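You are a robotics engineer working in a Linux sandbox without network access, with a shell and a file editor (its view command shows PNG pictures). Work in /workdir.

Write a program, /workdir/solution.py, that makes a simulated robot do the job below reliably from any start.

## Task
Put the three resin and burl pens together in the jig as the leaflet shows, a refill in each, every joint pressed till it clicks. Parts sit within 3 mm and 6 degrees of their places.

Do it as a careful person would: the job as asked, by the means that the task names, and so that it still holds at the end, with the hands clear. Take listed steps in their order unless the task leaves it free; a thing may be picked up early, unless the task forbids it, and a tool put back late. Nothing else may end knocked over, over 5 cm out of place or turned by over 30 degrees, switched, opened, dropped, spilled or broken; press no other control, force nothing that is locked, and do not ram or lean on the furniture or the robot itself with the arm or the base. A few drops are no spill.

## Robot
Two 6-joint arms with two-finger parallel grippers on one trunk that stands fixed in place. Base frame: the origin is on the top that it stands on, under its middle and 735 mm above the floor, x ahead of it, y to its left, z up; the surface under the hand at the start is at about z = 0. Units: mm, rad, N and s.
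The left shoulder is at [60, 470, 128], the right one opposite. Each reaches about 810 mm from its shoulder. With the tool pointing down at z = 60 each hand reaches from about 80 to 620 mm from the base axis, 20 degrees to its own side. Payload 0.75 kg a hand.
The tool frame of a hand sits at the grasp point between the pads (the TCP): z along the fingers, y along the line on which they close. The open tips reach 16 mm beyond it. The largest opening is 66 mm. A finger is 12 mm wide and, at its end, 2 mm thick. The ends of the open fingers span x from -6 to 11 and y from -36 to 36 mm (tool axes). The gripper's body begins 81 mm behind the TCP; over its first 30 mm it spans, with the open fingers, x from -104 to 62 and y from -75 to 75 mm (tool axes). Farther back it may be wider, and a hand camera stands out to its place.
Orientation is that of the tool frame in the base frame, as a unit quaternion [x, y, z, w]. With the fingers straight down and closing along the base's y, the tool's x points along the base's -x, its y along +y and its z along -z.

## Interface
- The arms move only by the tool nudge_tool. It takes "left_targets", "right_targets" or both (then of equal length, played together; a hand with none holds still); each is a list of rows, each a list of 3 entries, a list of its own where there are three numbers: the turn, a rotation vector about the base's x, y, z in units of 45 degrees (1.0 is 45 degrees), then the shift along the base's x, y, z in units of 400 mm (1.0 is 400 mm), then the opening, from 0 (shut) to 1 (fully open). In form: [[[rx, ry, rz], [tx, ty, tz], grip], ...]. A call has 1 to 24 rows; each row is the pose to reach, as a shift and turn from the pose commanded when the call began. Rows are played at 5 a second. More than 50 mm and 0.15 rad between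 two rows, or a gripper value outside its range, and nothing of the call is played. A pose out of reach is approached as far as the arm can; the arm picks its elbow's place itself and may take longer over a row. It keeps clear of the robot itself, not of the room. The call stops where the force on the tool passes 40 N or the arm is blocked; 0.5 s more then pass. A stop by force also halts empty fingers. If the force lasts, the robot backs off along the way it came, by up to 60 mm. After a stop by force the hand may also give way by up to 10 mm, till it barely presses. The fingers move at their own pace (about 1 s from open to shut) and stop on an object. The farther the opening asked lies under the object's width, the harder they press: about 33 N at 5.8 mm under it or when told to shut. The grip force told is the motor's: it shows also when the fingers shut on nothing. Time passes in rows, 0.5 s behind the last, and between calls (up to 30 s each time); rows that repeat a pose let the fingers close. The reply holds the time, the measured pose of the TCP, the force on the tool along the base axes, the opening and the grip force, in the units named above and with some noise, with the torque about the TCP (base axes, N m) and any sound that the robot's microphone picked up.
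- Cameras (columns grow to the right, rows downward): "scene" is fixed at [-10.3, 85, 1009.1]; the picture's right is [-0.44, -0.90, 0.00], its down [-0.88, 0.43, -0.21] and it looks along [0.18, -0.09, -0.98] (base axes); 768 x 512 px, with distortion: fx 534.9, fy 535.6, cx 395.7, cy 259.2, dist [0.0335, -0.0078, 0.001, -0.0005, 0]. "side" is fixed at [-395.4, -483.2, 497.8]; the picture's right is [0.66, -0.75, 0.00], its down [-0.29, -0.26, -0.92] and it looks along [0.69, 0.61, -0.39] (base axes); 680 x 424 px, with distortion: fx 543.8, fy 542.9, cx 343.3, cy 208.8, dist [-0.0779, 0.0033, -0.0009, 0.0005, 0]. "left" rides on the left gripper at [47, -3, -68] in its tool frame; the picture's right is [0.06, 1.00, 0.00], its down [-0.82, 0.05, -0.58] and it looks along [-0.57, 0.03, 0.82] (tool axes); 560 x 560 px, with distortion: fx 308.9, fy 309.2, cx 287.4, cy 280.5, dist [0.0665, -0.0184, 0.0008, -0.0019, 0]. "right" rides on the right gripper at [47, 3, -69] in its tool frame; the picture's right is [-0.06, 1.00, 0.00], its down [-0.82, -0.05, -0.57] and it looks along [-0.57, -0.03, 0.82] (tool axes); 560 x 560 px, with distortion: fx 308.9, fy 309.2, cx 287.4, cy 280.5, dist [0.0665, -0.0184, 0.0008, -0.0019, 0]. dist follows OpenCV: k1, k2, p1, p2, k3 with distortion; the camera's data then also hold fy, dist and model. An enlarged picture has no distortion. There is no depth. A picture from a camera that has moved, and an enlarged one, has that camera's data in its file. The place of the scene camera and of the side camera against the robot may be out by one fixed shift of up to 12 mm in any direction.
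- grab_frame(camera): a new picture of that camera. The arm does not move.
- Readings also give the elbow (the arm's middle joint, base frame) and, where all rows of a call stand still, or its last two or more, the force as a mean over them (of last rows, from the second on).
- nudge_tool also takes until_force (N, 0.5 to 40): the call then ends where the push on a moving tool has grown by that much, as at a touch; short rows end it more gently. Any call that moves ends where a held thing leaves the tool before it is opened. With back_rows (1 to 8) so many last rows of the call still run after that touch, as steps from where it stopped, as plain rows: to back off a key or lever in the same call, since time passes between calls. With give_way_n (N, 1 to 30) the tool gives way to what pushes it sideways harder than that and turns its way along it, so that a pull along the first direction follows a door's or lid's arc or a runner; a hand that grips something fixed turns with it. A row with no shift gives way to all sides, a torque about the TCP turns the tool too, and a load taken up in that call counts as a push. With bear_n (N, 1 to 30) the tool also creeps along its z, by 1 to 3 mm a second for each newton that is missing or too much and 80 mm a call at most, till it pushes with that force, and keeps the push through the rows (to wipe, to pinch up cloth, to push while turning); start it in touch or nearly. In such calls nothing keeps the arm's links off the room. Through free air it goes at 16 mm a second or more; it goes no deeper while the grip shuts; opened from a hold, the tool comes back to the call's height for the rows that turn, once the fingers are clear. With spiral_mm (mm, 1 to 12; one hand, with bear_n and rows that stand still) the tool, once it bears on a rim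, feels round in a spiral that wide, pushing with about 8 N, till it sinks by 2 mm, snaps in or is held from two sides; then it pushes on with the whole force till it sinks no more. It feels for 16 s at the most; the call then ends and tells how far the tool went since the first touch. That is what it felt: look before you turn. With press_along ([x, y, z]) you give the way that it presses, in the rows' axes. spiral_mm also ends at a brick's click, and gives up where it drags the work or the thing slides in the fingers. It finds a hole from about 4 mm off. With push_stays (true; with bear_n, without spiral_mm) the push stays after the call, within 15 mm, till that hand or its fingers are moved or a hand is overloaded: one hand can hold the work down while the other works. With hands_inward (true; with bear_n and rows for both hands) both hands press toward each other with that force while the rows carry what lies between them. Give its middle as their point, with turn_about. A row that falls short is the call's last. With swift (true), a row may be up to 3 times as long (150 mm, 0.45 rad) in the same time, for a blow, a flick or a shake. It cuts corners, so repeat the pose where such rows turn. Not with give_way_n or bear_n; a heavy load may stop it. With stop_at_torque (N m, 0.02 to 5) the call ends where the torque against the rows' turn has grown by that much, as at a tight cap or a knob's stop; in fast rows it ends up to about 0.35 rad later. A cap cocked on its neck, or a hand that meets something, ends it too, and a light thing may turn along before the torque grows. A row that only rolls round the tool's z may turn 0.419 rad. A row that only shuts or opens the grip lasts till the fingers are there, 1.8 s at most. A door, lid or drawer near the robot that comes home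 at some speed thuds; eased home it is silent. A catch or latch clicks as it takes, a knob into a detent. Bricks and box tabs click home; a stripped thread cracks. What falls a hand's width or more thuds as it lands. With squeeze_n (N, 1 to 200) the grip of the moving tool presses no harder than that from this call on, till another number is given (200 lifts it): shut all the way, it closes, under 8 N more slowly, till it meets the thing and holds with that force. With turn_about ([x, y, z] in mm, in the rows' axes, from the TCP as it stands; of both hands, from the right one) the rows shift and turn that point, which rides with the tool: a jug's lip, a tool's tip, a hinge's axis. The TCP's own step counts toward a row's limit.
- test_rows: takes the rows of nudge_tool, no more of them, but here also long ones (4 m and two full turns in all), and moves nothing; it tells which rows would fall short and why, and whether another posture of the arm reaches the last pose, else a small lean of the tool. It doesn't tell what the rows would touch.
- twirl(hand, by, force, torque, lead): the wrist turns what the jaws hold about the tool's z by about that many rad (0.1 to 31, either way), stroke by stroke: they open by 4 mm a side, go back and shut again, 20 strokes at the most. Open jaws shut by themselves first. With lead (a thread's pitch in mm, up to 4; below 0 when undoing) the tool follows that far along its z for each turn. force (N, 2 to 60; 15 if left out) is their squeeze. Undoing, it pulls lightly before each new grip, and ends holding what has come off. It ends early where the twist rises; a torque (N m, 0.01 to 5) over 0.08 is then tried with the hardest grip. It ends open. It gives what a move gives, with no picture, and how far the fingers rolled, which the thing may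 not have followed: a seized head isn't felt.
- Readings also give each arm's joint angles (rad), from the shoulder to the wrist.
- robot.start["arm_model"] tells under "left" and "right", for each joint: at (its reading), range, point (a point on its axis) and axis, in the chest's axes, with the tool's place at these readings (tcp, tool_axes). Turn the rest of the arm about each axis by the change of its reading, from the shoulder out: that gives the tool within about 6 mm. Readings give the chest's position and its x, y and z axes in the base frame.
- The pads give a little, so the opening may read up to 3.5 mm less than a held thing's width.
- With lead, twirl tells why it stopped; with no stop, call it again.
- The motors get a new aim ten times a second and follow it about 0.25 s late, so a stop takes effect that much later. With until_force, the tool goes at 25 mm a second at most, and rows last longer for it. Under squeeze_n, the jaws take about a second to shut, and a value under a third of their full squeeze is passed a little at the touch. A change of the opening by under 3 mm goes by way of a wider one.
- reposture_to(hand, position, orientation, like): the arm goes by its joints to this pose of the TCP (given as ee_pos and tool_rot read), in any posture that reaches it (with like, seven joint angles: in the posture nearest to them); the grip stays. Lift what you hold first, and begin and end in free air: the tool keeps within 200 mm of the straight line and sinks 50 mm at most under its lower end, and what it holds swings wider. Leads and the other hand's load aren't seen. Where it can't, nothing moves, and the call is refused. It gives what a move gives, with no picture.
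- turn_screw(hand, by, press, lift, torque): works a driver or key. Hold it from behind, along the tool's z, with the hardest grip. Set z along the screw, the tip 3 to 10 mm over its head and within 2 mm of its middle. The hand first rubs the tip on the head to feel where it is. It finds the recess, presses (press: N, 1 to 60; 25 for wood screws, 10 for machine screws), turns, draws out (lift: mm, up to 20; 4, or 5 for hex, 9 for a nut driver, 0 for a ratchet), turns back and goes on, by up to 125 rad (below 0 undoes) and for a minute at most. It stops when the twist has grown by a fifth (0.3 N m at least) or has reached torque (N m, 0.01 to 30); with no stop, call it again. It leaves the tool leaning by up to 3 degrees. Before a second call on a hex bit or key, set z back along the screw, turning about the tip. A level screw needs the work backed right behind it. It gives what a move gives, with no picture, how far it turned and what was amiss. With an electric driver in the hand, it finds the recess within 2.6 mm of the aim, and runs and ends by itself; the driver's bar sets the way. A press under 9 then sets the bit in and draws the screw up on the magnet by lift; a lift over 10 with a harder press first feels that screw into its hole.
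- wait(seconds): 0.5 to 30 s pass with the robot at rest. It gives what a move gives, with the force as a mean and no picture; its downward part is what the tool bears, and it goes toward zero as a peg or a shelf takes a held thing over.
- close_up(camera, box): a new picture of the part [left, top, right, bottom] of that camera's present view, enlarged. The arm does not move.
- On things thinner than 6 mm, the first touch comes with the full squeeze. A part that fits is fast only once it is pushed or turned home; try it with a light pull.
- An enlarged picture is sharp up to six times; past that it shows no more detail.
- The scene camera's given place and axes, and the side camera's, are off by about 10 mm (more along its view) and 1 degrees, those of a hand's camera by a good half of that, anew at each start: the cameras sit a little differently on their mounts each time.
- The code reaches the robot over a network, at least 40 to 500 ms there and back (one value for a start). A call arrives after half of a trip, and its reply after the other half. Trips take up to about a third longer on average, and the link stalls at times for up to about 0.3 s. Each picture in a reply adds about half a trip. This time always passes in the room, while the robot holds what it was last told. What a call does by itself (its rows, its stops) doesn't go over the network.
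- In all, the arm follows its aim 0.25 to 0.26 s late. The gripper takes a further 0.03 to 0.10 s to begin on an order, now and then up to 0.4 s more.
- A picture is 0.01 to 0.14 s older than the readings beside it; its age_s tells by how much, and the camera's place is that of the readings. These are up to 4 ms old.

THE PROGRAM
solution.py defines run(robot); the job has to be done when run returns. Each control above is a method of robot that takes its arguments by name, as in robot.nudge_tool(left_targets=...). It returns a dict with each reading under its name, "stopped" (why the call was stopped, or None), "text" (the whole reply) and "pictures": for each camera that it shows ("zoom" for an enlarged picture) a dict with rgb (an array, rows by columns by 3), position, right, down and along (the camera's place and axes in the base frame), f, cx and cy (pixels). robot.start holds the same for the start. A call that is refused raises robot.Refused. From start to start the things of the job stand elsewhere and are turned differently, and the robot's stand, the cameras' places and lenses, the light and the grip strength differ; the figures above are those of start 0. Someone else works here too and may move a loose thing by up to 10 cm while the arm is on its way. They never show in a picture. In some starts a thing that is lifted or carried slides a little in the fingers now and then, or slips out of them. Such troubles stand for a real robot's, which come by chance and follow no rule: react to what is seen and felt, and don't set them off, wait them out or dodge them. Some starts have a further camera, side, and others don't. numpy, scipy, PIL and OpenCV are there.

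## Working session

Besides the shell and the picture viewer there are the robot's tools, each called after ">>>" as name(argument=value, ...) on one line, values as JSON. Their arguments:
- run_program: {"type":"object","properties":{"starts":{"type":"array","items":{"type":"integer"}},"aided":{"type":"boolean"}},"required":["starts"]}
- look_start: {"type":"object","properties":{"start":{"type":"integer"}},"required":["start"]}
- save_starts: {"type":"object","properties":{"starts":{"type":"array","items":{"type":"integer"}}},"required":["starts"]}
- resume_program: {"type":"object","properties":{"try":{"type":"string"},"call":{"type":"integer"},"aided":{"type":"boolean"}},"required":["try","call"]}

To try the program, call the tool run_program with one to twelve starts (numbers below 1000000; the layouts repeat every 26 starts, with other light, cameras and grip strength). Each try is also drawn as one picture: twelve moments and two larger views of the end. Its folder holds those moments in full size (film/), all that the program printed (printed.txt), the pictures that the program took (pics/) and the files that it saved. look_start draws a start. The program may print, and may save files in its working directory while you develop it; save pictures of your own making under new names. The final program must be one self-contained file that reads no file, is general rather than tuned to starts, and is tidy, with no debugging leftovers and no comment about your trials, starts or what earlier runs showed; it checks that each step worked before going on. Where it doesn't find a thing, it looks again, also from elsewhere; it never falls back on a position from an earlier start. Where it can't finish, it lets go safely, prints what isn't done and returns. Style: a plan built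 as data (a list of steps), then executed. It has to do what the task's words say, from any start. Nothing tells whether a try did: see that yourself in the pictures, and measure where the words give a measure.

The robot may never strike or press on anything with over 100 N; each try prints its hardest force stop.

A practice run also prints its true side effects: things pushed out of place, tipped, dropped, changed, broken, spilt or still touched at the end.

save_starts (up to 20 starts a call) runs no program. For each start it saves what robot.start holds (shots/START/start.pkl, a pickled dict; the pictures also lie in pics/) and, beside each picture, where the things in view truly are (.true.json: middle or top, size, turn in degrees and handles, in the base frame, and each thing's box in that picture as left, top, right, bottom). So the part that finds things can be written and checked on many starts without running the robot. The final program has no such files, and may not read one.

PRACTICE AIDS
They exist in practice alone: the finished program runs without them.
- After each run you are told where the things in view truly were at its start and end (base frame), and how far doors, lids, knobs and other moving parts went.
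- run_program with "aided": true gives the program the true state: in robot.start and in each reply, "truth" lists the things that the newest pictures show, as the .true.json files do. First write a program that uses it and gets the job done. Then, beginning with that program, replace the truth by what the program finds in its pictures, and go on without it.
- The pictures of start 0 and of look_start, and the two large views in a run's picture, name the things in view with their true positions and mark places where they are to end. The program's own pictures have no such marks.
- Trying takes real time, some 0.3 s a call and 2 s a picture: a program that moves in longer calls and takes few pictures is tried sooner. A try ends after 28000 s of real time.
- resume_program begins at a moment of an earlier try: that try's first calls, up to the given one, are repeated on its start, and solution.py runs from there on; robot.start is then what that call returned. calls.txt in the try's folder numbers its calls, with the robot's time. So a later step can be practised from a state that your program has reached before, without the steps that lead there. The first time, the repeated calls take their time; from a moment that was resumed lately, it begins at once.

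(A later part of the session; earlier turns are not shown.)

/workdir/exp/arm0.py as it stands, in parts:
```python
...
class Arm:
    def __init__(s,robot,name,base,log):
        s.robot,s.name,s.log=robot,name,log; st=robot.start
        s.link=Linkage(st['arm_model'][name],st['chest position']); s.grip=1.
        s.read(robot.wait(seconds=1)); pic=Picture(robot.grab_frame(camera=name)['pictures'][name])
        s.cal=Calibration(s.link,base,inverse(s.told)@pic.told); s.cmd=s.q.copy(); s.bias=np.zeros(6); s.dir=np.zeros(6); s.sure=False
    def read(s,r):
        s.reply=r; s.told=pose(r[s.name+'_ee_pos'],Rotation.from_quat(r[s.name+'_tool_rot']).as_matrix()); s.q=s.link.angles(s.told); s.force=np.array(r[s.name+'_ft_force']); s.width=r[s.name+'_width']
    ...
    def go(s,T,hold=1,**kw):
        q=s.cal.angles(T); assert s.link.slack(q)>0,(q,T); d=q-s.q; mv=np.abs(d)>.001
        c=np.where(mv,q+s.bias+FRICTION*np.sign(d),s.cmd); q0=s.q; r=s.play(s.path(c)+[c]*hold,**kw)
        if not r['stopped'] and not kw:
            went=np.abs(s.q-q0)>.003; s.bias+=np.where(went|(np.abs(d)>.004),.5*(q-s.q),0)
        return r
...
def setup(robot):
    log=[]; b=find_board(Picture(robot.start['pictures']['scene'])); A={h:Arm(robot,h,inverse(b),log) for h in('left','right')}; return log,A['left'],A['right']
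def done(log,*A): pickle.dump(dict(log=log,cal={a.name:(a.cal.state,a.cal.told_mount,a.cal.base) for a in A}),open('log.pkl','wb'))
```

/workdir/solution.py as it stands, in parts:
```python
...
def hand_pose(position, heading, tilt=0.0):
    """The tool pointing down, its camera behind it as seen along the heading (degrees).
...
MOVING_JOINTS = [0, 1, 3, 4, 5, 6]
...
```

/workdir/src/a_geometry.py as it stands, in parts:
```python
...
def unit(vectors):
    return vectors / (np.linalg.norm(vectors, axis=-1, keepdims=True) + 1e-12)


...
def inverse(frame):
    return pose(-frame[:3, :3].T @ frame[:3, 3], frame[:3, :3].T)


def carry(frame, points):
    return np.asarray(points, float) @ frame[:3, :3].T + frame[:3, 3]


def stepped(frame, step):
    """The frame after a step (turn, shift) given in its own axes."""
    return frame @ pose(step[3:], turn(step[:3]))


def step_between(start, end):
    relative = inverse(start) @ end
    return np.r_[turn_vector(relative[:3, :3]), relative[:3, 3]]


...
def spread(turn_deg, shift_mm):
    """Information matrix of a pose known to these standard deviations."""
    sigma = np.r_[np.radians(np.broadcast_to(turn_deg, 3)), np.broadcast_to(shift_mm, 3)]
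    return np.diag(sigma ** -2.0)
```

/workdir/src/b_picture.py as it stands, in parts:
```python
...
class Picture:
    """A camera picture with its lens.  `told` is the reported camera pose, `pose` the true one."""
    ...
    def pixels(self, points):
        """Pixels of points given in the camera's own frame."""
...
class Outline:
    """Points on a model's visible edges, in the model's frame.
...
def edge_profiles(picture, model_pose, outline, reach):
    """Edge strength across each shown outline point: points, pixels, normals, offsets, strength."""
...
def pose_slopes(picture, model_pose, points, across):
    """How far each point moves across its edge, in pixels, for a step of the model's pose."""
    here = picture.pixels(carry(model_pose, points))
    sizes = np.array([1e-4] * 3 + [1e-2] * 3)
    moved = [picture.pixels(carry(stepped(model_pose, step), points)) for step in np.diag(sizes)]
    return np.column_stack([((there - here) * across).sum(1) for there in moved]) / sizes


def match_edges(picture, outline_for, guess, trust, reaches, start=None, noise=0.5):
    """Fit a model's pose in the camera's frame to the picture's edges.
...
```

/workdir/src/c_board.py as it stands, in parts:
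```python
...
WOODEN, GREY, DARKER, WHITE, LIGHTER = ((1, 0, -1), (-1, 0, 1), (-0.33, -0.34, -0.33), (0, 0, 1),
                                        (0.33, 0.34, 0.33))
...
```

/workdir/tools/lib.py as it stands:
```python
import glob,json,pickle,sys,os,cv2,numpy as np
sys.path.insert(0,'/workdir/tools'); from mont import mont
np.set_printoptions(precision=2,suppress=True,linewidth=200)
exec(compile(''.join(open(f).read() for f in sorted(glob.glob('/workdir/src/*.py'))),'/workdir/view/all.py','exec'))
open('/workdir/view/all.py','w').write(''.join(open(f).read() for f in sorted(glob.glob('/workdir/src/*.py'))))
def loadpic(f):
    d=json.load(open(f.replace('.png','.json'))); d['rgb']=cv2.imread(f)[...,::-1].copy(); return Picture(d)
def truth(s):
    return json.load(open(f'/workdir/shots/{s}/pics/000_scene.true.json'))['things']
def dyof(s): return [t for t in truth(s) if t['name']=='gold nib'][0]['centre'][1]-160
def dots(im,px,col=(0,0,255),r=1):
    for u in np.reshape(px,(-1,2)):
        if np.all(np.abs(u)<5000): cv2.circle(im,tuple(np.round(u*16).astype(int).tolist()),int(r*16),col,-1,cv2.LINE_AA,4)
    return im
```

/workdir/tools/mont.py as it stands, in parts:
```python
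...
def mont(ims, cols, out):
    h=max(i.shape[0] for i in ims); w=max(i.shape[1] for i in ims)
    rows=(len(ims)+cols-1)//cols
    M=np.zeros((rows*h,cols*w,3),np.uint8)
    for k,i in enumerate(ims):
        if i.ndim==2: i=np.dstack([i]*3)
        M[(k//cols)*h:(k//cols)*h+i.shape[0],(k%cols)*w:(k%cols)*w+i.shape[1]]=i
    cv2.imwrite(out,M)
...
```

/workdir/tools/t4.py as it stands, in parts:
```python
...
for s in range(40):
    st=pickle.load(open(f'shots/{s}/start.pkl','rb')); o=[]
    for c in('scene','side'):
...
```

View /workdir/view/a.png

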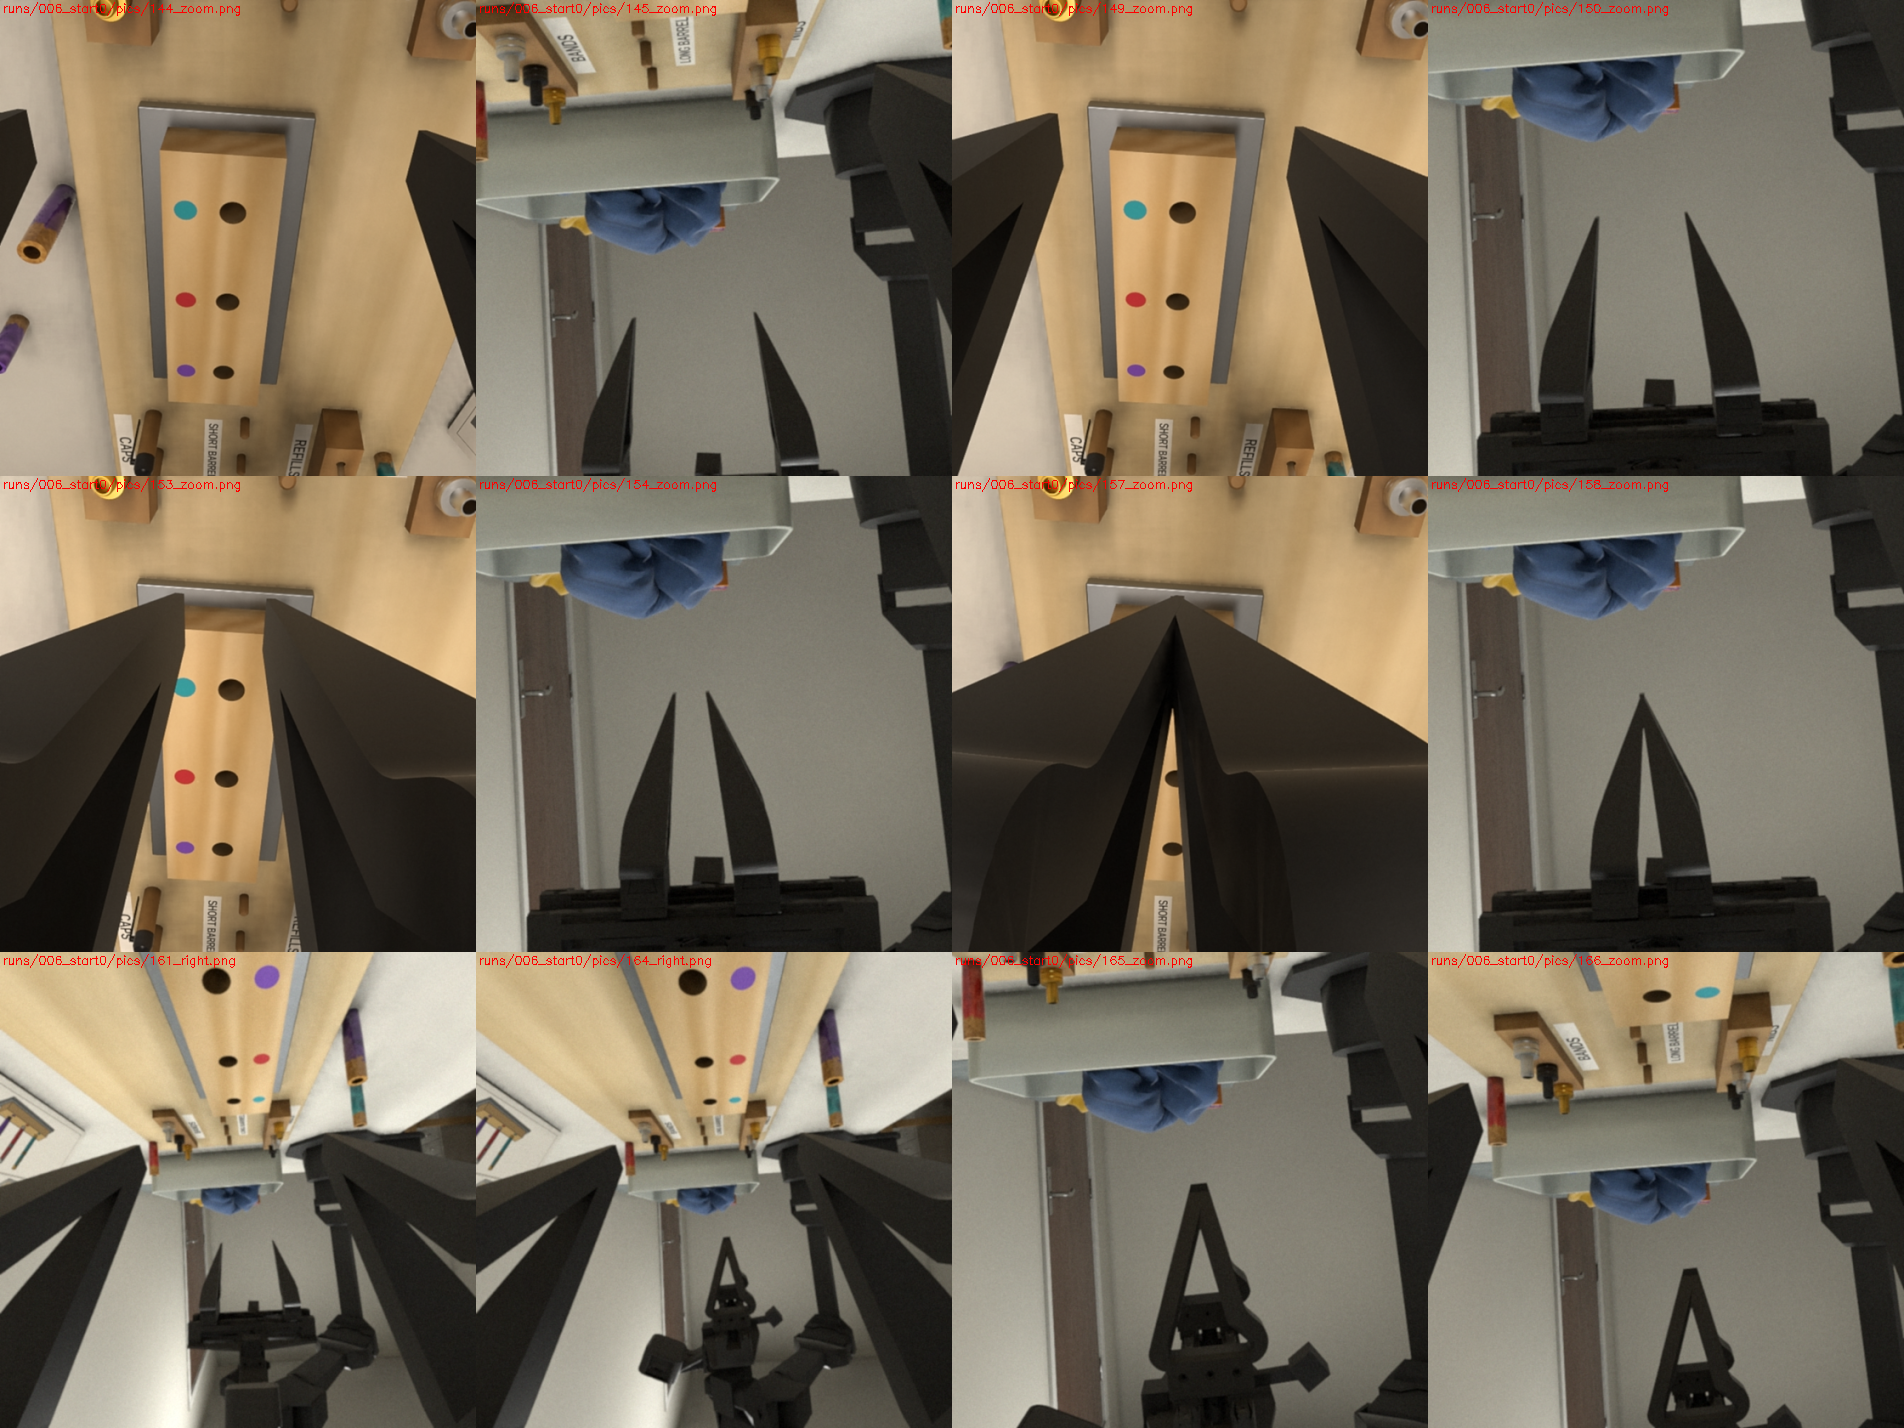

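```bash
cd /workdir; cat > tools/t5.py <<'E'
from lib import *
D=pickle.load(open('runs/006_start0/log.pkl','rb')); L=[l for l in D['log'] if l['kind']=='move' and l['hand']=='left']
np.set_printoptions(precision=1,formatter={'float':lambda v:f'{v:6.1f}'})
for l in L[4:56]: print(len(l['qs']),'dc',(l['qs'][-1]-l['c0'])*1e3,'dq',(l['q']-l['q0'])*1e3,'lag',(l['qs'][-1]-l['q'])*1e3)
E
python3 tools/t5.py
```

```text
2 dc [ -36.3  136.1 -195.2   10.2   53.7  -40.8] dq [ -37.6  136.5 -190.2    4.9   48.6  -28.2] lag [  -3.1   15.3  -28.7   10.7   16.0   -8.3]
2 dc [  12.6  -22.6   -7.7    2.2    6.5   -1.9] dq [   9.9    0.1  -18.3    1.4   16.8   -2.4] lag [  -0.4   -7.5  -18.1   11.6    5.8   -7.8]
2 dc [ -16.3    0.0   11.5    1.5   -9.9    0.0] dq [  -9.2   -0.4    3.0    2.6  -12.1   -1.5] lag [  -7.5   -7.0   -9.6   10.5    8.0   -6.2]
2 dc [   0.0    0.0    0.0    0.0   12.2    0.0] dq [  -0.8    1.4   -1.0   -0.1   15.2   -0.5] lag [  -6.7   -8.4   -8.6   10.7    5.0   -5.7]
2 dc [  12.3    0.0    0.0    0.0  -11.4    0.0] dq [   4.9   -1.5    3.2    4.2  -15.5   -2.3] lag [   0.7   -6.9  -11.8    6.4    9.1   -3.4]
2 dc [ -13.8    0.0  -11.2   -7.8   12.3    8.0] dq [  -8.3    0.8   -1.9   -3.3    6.5    1.0] lag [  -4.8   -7.7  -21.1    1.9   14.9    3.6]
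2 dc [  14.4    0.0    0.0    0.0    1.1    0.0] dq [   8.2   -1.6    1.5   -2.3    6.9    2.3] lag [   1.4   -6.1  -22.6    4.2    9.1    1.3]
2 dc [ -13.7    0.0    0.0    5.8  -10.3    0.0] dq [  -5.1    0.8   -4.6    1.4  -10.2    2.8] lag [  -7.2   -6.9  -18.0    8.6    9.0   -1.6]
1 dc [   0.0    0.0    0.0    0.0    0.0    0.0] dq [   0.5   -1.3    1.4   -1.3   -1.7    0.7] lag [  -7.7   -5.6  -19.4    9.9   10.7   -2.2]
1 dc [   0.0    0.0    0.0    0.0    0.0    0.0] dq [  -0.3    0.2   -0.6    0.0    0.4   -0.3] lag [  -7.4   -5.7  -18.9    9.9   10.3   -2.0]
1 dc [   0.0    0.0    0.0    0.0    0.0    0.0] dq [   0.0   -0.1   -0.5   -0.0    0.6    0.0] lag [  -7.4   -5.7  -18.3    9.9    9.7   -2.0]
1 dc [   0.0    0.0    0.0    0.0    0.0    0.0] dq [  -0.4    0.8   -2.0    0.0    1.2   -0.4] lag [  -7.0   -6.5  -16.3    9.9    8.4   -1.6]
1 dc [   0.0    0.0    0.0    0.0    0.0    0.0] dq [   0.3   -1.4    1.9   -1.2   -2.1   -1.5] lag [  -7.3   -5.1  -18.2   11.1   10.6   -0.1]
1 dc [   0.0    0.0    0.0    0.0    0.0    0.0] dq [   0.0   -0.1   -0.5   -0.0    0.6    0.0] lag [  -7.3   -5.0  -17.7   11.1    9.9   -0.1]
3 dc [   0.0    0.0    0.0    0.0    0.0    0.0] dq [  -0.1    0.3   -1.1   -0.0    0.8   -0.1] lag [  -7.2   -5.3  -16.6   11.1    9.1   -0.1]
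3 dc [   0.0    0.0    0.0    0.0    0.0    0.0] dq [  -1.2   -0.4   -0.2    2.8    1.0    0.4] lag [  -6.0   -4.9  -16.4    8.3    8.1   -0.4]
3 dc [   0.0    0.0    0.0    0.0    0.0    0.0] dq [   0.4   -0.9    0.9   -1.3   -1.5    0.6] lag [  -6.4   -3.9  -17.2    9.6    9.6   -1.0]
3 dc [   0.0    0.0    0.0    0.0    0.0    0.0] dq [   0.5   -1.3    1.4   -1.3   -1.7    0.7] lag [  -7.0   -2.7  -18.7   10.9   11.4   -1.7]
3 dc [   0.0    0.0    0.0    0.0    0.0    0.0] dq [   0.0   -0.1   -0.5   -0.0    0.6    0.0] lag [  -7.0   -2.6  -18.1   10.9   10.7   -1.7]
3 dc [   0.0    0.0    0.0    0.0    0.0    0.0] dq [  -0.1    0.3   -1.1   -0.0    0.8   -0.1] lag [  -6.9   -2.8  -17.0   10.9    9.9   -1.6]
2 dc [  13.2   23.1   -6.9    0.0   17.9   -7.6] dq [   6.7    5.5   -1.9    0.5   19.1   -1.3] lag [  -0.4   14.7  -22.0   10.3    8.7   -7.9]
2 dc [ -14.2  -22.6   -1.4    0.0  -10.8    0.0] dq [  -7.7    1.8   -4.0    1.5  -11.7    0.2] lag [  -6.9   -9.7  -19.4    8.8    9.7   -8.1]
2 dc [  13.7    0.0   10.7    0.0   11.1    0.0] dq [   7.8   -1.0    2.1    0.3    8.8   -0.3] lag [  -1.0   -8.7  -10.7    8.5   12.1   -7.8]
2 dc [ -14.2    0.0    0.0    0.0   -9.3    0.0] dq [  -9.9    0.2    1.7    2.0   -5.8   -2.0] lag [  -5.3   -9.0  -12.5    6.5    8.6   -5.8]
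2 dc [  14.7    0.0  -10.0   -6.0    9.7    0.0] dq [   7.7   -1.6    1.2   -2.2    7.2   -0.1] lag [   1.7   -7.4  -23.6    2.7   11.1   -5.6]
2 dc [ -13.1    0.0    0.0    0.0  -10.0    0.0] dq [  -5.4   -0.6   -3.0   -1.0  -13.4   -1.6] lag [  -6.0   -6.7  -20.6    3.8   14.5   -4.0]
2 dc [  13.6    0.0    0.0    6.0   12.7    8.0] dq [   7.7   -0.5   -0.1   -1.4   11.6    6.1] lag [  -0.1   -6.2  -20.5   11.1   15.6   -2.1]
2 dc [ -14.3    0.0    0.0    0.0   -9.1   -9.8] dq [  -8.6   -1.9    2.9    1.8   -2.0   -7.0] lag [  -5.7   -4.3  -23.4    9.3    8.5   -5.0]
2 dc [  14.1   22.0    0.0    0.0    0.0    9.7] dq [   9.7    0.7   -1.3    0.3   -5.3    5.7] lag [  -1.4   17.0  -22.1    9.0   13.8   -1.0]
2 dc [ -14.8    0.0    0.0    0.0   10.5   -9.2] dq [ -11.9    2.1   -0.9    3.2   12.2   -1.9] lag [  -4.3   14.9  -21.2    5.8   12.1   -8.3]
2 dc [  14.0    4.5   -4.7   -7.1  -11.4   -1.1] dq [   8.6    4.7   -1.4   -5.5   -6.8   -1.1] lag [   1.1   14.8  -24.4    4.2    7.5   -8.4]
2 dc [ -13.7    0.0   -2.2    7.6    0.0    0.0] dq [  -4.9    0.6   -0.8    0.6   -5.3   -1.2] lag [  -7.7   14.2  -25.8   11.2   12.8   -7.2]
2 dc [  12.7  -22.3   -1.8    0.0   10.5    0.0] dq [   3.4   -0.5   -5.9    1.2    7.9   -0.3] lag [   1.6   -7.5  -21.7    9.9   15.3   -6.9]
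2 dc [ -13.0    0.0   11.2    0.0   -9.4    0.0] dq [  -6.8   -1.6    5.4    2.1   -7.7   -5.3] lag [  -4.6   -6.0  -16.0    7.9   13.7   -1.6]
2 dc [  14.4   22.0  -11.6    0.0   10.5   11.1] dq [   8.5    1.6   -4.8    1.4   14.5    6.7] lag [   1.3   14.4  -22.7    6.4    9.6    2.9]
2 dc [ -13.8    0.0   10.9   -6.0  -12.8    0.0] dq [  -9.2    0.8    1.3   -2.8  -14.9   -0.9] lag [  -3.3   13.7  -13.1    3.2   11.8    3.8]
2 dc [  14.8  -22.0    0.0    0.0   10.7    0.0] dq [  10.1    0.5    2.2   -4.5   10.9    4.5] lag [   1.3   -8.8  -15.3    7.7   11.6   -0.7]
2 dc [ -14.3    0.0  -10.0    8.6  -10.8  -10.2] dq [  -6.1   -1.1    1.2    5.9  -15.1   -0.8] lag [  -6.9   -7.7  -26.6   10.4   15.9  -10.1]
2 dc [  12.7    0.0    0.0    0.0   12.8    0.0] dq [   3.6   -0.4   -5.3    2.7   21.6   -4.4] lag [   2.2   -7.3  -21.2    7.7    7.1   -5.7]
2 dc [ -13.1    0.0   11.2   -6.4  -14.0    8.6] dq [  -4.0    0.5    1.8   -2.9  -15.3    2.3] lag [  -6.8   -7.8  -11.8    4.2    8.4    0.6]
2 dc [  23.4   -8.1   24.2    0.0  -14.4   10.5] dq [  18.7   -7.9   25.9   -4.9  -17.6   14.4] lag [  -2.1   -8.1  -13.6    9.1   11.5   -3.3]
2 dc [ -15.2   -0.6  -10.6    8.2   10.4  -10.5] dq [ -10.9   -2.2    2.4    7.3    2.2  -10.0] lag [  -6.4   -6.4  -26.6   10.0   19.8   -3.9]
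2 dc [  14.3   22.0    0.0   -7.5    1.3   10.5] dq [   9.5    3.1   -5.7   -5.4   11.8    8.6] lag [  -1.7   12.5  -20.9    8.0    9.3   -2.0]
2 dc [ -14.5  -23.0   11.1    7.2  -12.6   -9.8] dq [  -8.4   -3.2    8.0    5.8  -19.8    0.5] lag [  -7.8   -7.3  -17.8    9.4   16.5  -12.3]
2 dc [  13.7   22.6  -13.0   -7.6   13.3    0.0] dq [   7.1   -0.4    1.0   -6.6    7.2   -0.1] lag [  -1.2   15.7  -31.8    8.3   22.6  -12.2]
2 dc [ -13.8    0.0   -3.5    7.6    1.7   -2.0] dq [  -5.8    4.7  -18.3    2.4   19.6   -3.7] lag [  -9.2   11.0  -17.0   13.6    4.8  -10.6]
2 dc [  13.1  -23.6   15.7    0.0  -16.1    0.0] dq [   2.5   -0.9    9.3    5.5  -20.7   -2.6] lag [   1.4  -11.6  -10.6    8.1    9.4   -7.9]
2 dc [   0.0    0.0    1.0   -8.3   10.3    7.8] dq [   1.9   -0.9    2.6   -7.5    1.8    1.0] lag [  -0.5  -10.7  -12.2    7.3   17.8   -1.2]
2 dc [ -12.0    0.0    0.0    7.5    1.3    0.0] dq [  -2.8   -1.5    1.2    2.6    3.5    0.7] lag [  -9.7   -9.2  -13.4   12.1   15.6   -1.9]
2 dc [   0.0    0.0  -10.0    0.0    0.0    0.0] dq [  -1.0    0.1   -1.5    1.0    5.8   -1.0] lag [  -8.6   -9.3  -21.8   11.1    9.8   -0.9]
2 dc [ -18.3   25.0  -12.5    0.0    5.8  -26.3] dq [ -20.7    0.0   -3.0    1.1   -2.0  -18.4] lag [  -6.2   15.7  -31.4   10.0   17.6   -8.8]
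2 dc [  14.0    0.0   -4.9   -6.0    0.0    8.8] dq [   5.6    5.4  -16.3   -0.2   10.8    1.7] lag [   2.2   10.3  -19.9    4.1    6.8   -1.6]
```

```bash
cd /workdir; cat > exp/e4.py <<'E'
def run(robot):
    np.set_printoptions(suppress=True,linewidth=250,precision=1)
    log,L,R=setup(robot)
    try:
        R.go(hand_pose((-20,-300,230),0))
        L.go(hand_pose((-19,30,130),-30,0),hold=4)
        def raw(d,n=1,hold=0,**kw):
            rows=[[[0,0,0],(np.array(d)*min(k+1,n)/n/400).tolist(),1.] for k in range(n+hold)]
            r=robot.nudge_tool(left_targets=rows,**kw); L.read(r); return L.told[:3,3].copy()
        def seq(name,ds,**kw):
            p0=L.told[:3,3].copy(); c=np.zeros(3); o=[]; Q=[]
            for d in ds: p=raw(d,**kw); c+=d; o.append(p-p0-c); Q.append(np.array(L.reply['left_joint angles'])[MOVING_JOINTS])
            o=np.array(o); print(name)
            for a in range(3): print('   ','xyz'[a],o[:,a])
            log.append(dict(kind='seq',name=name,o=o,Q=Q))
        seq('AB 10mm z',[np.array([0,0,10.*s]) for s in [1,-1]*5],hold=1)
        seq('tiny x .3',[np.array([.3,0,0])]*24)
        seq('tiny .02',[np.array([.02,0,0])]*6)
        seq('1mm x, 5 rows',[np.array([1.,0,0])]*10,n=5)
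        seq('down 5mm 10 rows',[np.array([0,0,-5.])]*8,n=10)
        seq('up 5mm until',[np.array([0,0,5.])]*8,n=3,until_force=30)
        seq('down 3mm give',[np.array([0,0,-3.])]*8,n=3,give_way_n=10)
    finally: done(log,L,R)
E
cat src/*.py exp/arm0.py exp/e4.py > solution.py
```

```text
(no output)
```

>>> run_program(starts=[0])

```text
start 0: the program ran to its end; ended at 102 s after 80 calls; force stops 0; side effects: none; picture: runs/007_start0/film.png
truly, at the start (base frame, mm): gold nib middle [217.0, 185.0, 41.0], turned -90.0 degrees; ink refill middle [363.0, -136.0, 71.0], turned -90.0 degrees; silver nib middle [217.0, 237.0, 41.0], turned -90.0 degrees; ink refill middle [364.0, -188.0, 71.0], turned -90.0 degrees; black nib middle [217.0, 289.0, 41.0], turned -90.0 degrees; ink refill middle [364.0, -239.0, 71.0], turned -90.0 degrees; long teal barrel middle [118.0, 171.0, 29.0], turned -33.0 degrees; gold band middle [363.0, 289.0, 38.0], turned -90.0 degrees; short teal barrel middle [410.0, -177.0, 39.0], turned 100.0 degrees; gold clip cap middle [215.0, -187.0, 46.0], turned -90.0 degrees; long red barrel middle [422.0, 290.0, 47.0], turned 25.0 degrees; silver band middle [363.0, 185.0, 38.0], turned -90.0 degrees; short red barrel middle [279.0, -313.0, 21.0], turned 137.0 degrees; silver clip cap middle [215.0, -239.0, 46.0], turned -90.0 degrees; long purple barrel middle [167.0, 58.0, 29.0], turned -35.0 degrees; black band middle [363.0, 237.0, 38.0], turned -90.0 degrees
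truly, at the end (base frame, mm): gold nib middle [217.0, 185.0, 41.0], turned -90.0 degrees; ink refill middle [363.0, -136.0, 71.0], turned -90.0 degrees; silver nib middle [217.0, 237.0, 41.0], turned -90.0 degrees; ink refill middle [364.0, -188.0, 71.0], turned -90.0 degrees; black nib middle [217.0, 289.0, 41.0], turned -90.0 degrees; ink refill middle [364.0, -239.0, 71.0], turned -90.0 degrees; long teal barrel middle [118.0, 171.0, 29.0], turned -33.0 degrees; gold band middle [363.0, 289.0, 38.0], turned -90.0 degrees; short teal barrel middle [410.0, -177.0, 39.0], turned 100.0 degrees; gold clip cap middle [215.0, -187.0, 46.0], turned -90.0 degrees; long red barrel middle [422.0, 290.0, 47.0], turned 25.0 degrees; silver band middle [363.0, 185.0, 38.0], turned -90.0 degrees; short red barrel middle [279.0, -313.0, 21.0], turned 137.0 degrees; silver clip cap middle [215.0, -239.0, 46.0], turned -90.0 degrees; long purple barrel middle [167.0, 58.0, 29.0], turned -35.0 degrees; black band middle [363.0, 237.0, 38.0], turned -90.0 degrees
AB 10mm z
    x [-1.7 -0.4 -1.2  0.1 -1.3  0.  -1.5 -0.3 -1.7 -0.7]
    y [ 3.3  0.5  2.7 -0.1  2.6 -0.2  2.9  0.1  3.   0.7]
    z [-8.2 -0.9 -7.2  0.3 -7.1  0.4 -7.5 -0.5 -8.3 -1. ]
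tiny x .3
    x [-0.3 -0.7 -1.  -1.2 -1.5 -1.8 -1.7 -2.  -2.2 -2.5 -2.7 -2.9 -2.8 -3.1 -3.3 -3.5 -2.8 -3.  -3.2 -3.4 -3.7 -3.2 -3.  -3.3]
    y [0.1 0.2 0.2 0.2 0.2 0.2 0.1 0.1 0.1 0.  0.1 0.1 0.3 0.5 0.4 0.3 0.9 0.8 0.8 0.7 0.7 0.3 0.5 0.4]
    z [-0.2 -0.4 -0.5 -0.7 -0.9 -1.  -2.  -2.1 -2.1 -2.2 -3.6 -3.5 -3.6 -3.6 -3.5 -3.5 -3.5 -3.5 -3.5 -3.5 -3.5 -4.  -4.  -4. ]
tiny .02
    x [0.1 0.1 0.1 0.2 0.3 0.3]
    y [ 0.   0.  -0.1 -0.2 -0.2 -0.3]
    z [0.  0.1 0.1 0.2 0.2 0.3]
1mm x, 5 rows
    x [ 0.  -0.3 -0.6 -0.2 -0.8 -1.  -0.1 -0.1 -0.6 -0.7]
    y [0.1 0.1 0.6 0.7 0.2 0.5 0.8 0.9 0.4 0.8]
    z [0.3 0.4 0.5 0.1 0.4 0.4 0.7 0.1 0.5 0.3]
down 5mm 10 rows
    x [1.5 2.  2.2 2.2 2.4 2.2 2.7 2. ]
    y [-2.1 -2.4 -2.2 -2.6 -2.4 -1.8 -2.7 -1.5]
    z [3.9 3.4 3.5 4.5 4.2 3.7 4.7 3.5]
up 5mm until
    x [-0.8 -1.4 -0.9 -0.8 -1.1 -1.1 -0.7 -0.2]
    y [1.6 2.6 2.1 2.5 2.6 2.7 2.3 1.8]
    z [ -5.1  -8.1  -9.1 -11.2 -13.4 -14.6 -15.4 -15.5]
down 3mm give
    x [0.6 1.3 1.  1.4 0.9 0.8 1.1 1.2]
    y [-1.1 -2.1 -1.8 -2.4 -1.8 -1.6 -2.1 -2.1]
    z [ 3.4  6.1  6.6  8.7  9.   9.3 11.8 11.9]
```

```bash
cd /workdir; cat > tools/t6.py <<'E'
from lib import *
from scipy.optimize import least_squares
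D=pickle.load(open('runs/006_start0/log.pkl','rb')); MT={h:D['cal'][h][1] for h in('left','right')}
keys=['a','b','t','ix','iy','ox','oy']; q0=dict(a=5,b=-5,t=1.5,ix=-.25,iy=.07,ox=.25,oy=.38)
def fingers(q,w):
    P=[];T=[]
    for s in(1,-1):
        A=np.array([q['a'],w/2,16]);B=np.array([q['b'],w/2,16]);C=A+[0,q['t'],0]
        ring=[(C+np.array([q['ox'],q['oy'],-1])*30,C,20),(C,A,3),(A,B,10),(B,B+np.array([q['ix'],q['iy'],-1])*45,25)]
        for a,b,n in ring:
            for u in (np.arange(n)+1)/(n+1): P.append((a+(b-a)*u)*[1,s,1]); T.append(unit(b-a)*[1,s,1]*s)
    return Outline(np.array(P),np.array(T),np.tile(DARKER,(len(P),1)))
pics=[]
for s in range(40):
    st=pickle.load(open(f'shots/{s}/start.pkl','rb'))
    for h in('left','right'): pics.append([Picture(st['pictures'][h]),h,st[h+'_width'],None])
q=dict(q0)
def fit(p,wide):
    o=fingers(q,p[2]); g=inverse(MT[p[1]]); tr=spread(.6,3.5)
    if wide:
        ms=[match_edges(p[0],lambda e:o,g,tr,(20,12,6,3,2),stepped(g,np.array([0,0,0,x,y,0.]))) for x in(-4,0,4) for y in(-4,0,4)]; m=max(ms,key=lambda m:m.found)
    else: m=match_edges(p[0],lambda e:o,g,tr,(4,3,2),p[3].pose)
    p[3]=m
for it in range(5):
    for p in pics: fit(p,it in(0,2))
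    H=np.zeros((7,7)); b=np.zeros(7)
    for p in pics:
        o=fingers(q,p[2]); m=p[3]; pts,px,ac,off,st=edge_profiles(p[0],m.pose,o,3)
        if len(pts)<len(o.points): continue
        j=st[:,1:-1].argmax(1)+1; r=np.arange(len(j)); e=off[j]+.25*(st[r,j-1]-st[r,j+1])/np.minimum(st[r,j-1]-2*st[r,j]+st[r,j+1],-1e-6); W=(st[r,j]>.08)/(.25+e*e)
        Jp=pose_slopes(p[0],m.pose,pts,ac); Jq=np.column_stack([((p[0].pixels(carry(m.pose,fingers({**q,k:q[k]+1e-3},p[2]).points))-px)*ac).sum(1)/1e-3 for k in keys])
        tr=spread(.6,3.5); App=Jp.T@(Jp*W[:,None])+tr; Apq=Jp.T@(Jq*W[:,None]); bp=Jp.T@(W*e)-tr@step_between(inverse(MT[p[1]]),m.pose)
        H+=Jq.T@(Jq*W[:,None])-Apq.T@np.linalg.solve(App,Apq); b+=Jq.T@(W*e)-Apq.T@np.linalg.solve(App,bp)
    for k,d in zip(keys,np.linalg.solve(H+np.eye(7)*.1,b)): q[k]+=d
    E=np.array([step_between(MT[p[1]],inverse(p[3].pose)) for p in pics]); E[:,:3]*=57.3
    print({k:round(float(v),3) for k,v in q.items()},np.mean([p[3].share for p in pics]),min(p[3].share for p in pics),E.mean(0),E.std(0))
print(np.array([step_between(MT[p[1]],inverse(p[3].pose)) for p in pics[:2]])*([57.3]*3+[1]*3)); print([D['cal'][h][0][12:18]*([57.3]*3+[1]*3) for h in MT])
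ims=[]
fs=sorted(glob.glob('runs/006_start0/pics/*zoom.png')); 
for f,w in zip(fs[0:8:2],(65.9,40,14,0)):
    p=loadpic(f); ims.append(dots(p.rgb[...,::-1].copy(),p.pixels(carry(pics[0][3].pose,fingers(q,w).points))))
for p in sorted(pics,key=lambda p:p[3].share)[:2]: ims.append(dots(p[0].rgb[...,::-1].copy(),p[0].pixels(carry(p[3].pose,fingers(q,p[2]).points))))
mont(ims,3,'view/a.png'); print([l['width'] for l in D['log'] if l['kind']=='pic' and l['tag'] and l['tag'][0]=='fing'])
E
python3 tools/t6.py
```

```text
{'a': 7.732, 'b': -2.235, 't': 1.618, 'ix': -0.323, 'iy': 0.083, 'ox': 0.21, 'oy': 0.408} 0.7750224887556222 0.16379310344827586 [-1.42  0.02 -0.01  1.    0.15  1.38] [0.39 0.48 0.43 3.53 3.16 6.34]
{'a': 7.639, 'b': -2.341, 't': 1.61, 'ix': -0.354, 'iy': 0.097, 'ox': 0.202, 'oy': 0.433} 0.808730404534575 0.22413793103448276 [-0.09  0.02  0.    0.98  0.49  0.32] [0.31 0.38 0.44 2.95 3.29 6.31]
{'a': 7.575, 'b': -2.408, 't': 1.599, 'ix': -0.355, 'iy': 0.097, 'ox': 0.201, 'oy': 0.432} 0.9562822700491858 0.27586206896551724 [-0.07  0.03 -0.03  0.75  0.63  0.9 ] [0.31 0.32 0.41 2.99 3.49 6.48]
{'a': 7.572, 'b': -2.412, 't': 1.598, 'ix': -0.355, 'iy': 0.096, 'ox': 0.202, 'oy': 0.432} 0.9561376213965677 0.2672413793103448 [-0.04  0.03 -0.03  0.75  0.72  0.96] [0.31 0.32 0.42 2.99 3.49 6.47]
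{'a': 7.571, 'b': -2.412, 't': 1.599, 'ix': -0.355, 'iy': 0.097, 'ox': 0.201, 'oy': 0.432} 0.9555292084977538 0.2672413793103448 [-0.04  0.03 -0.03  0.75  0.72  0.96] [0.3  0.32 0.41 2.99 3.49 6.47]
[[ 0.25  0.54  0.4   3.68  1.64  2.98]
 [ 0.42 -0.08  0.52  4.51  3.34 -1.68]]
[array([0.19, 0.4 , 0.25, 4.04, 0.63, 1.7 ]), array([ 0.4 ,  0.41,  0.16,  3.62,  2.45, -3.35])]
[65.9, 40.2, 14.0, 0.0, 65.9]
```

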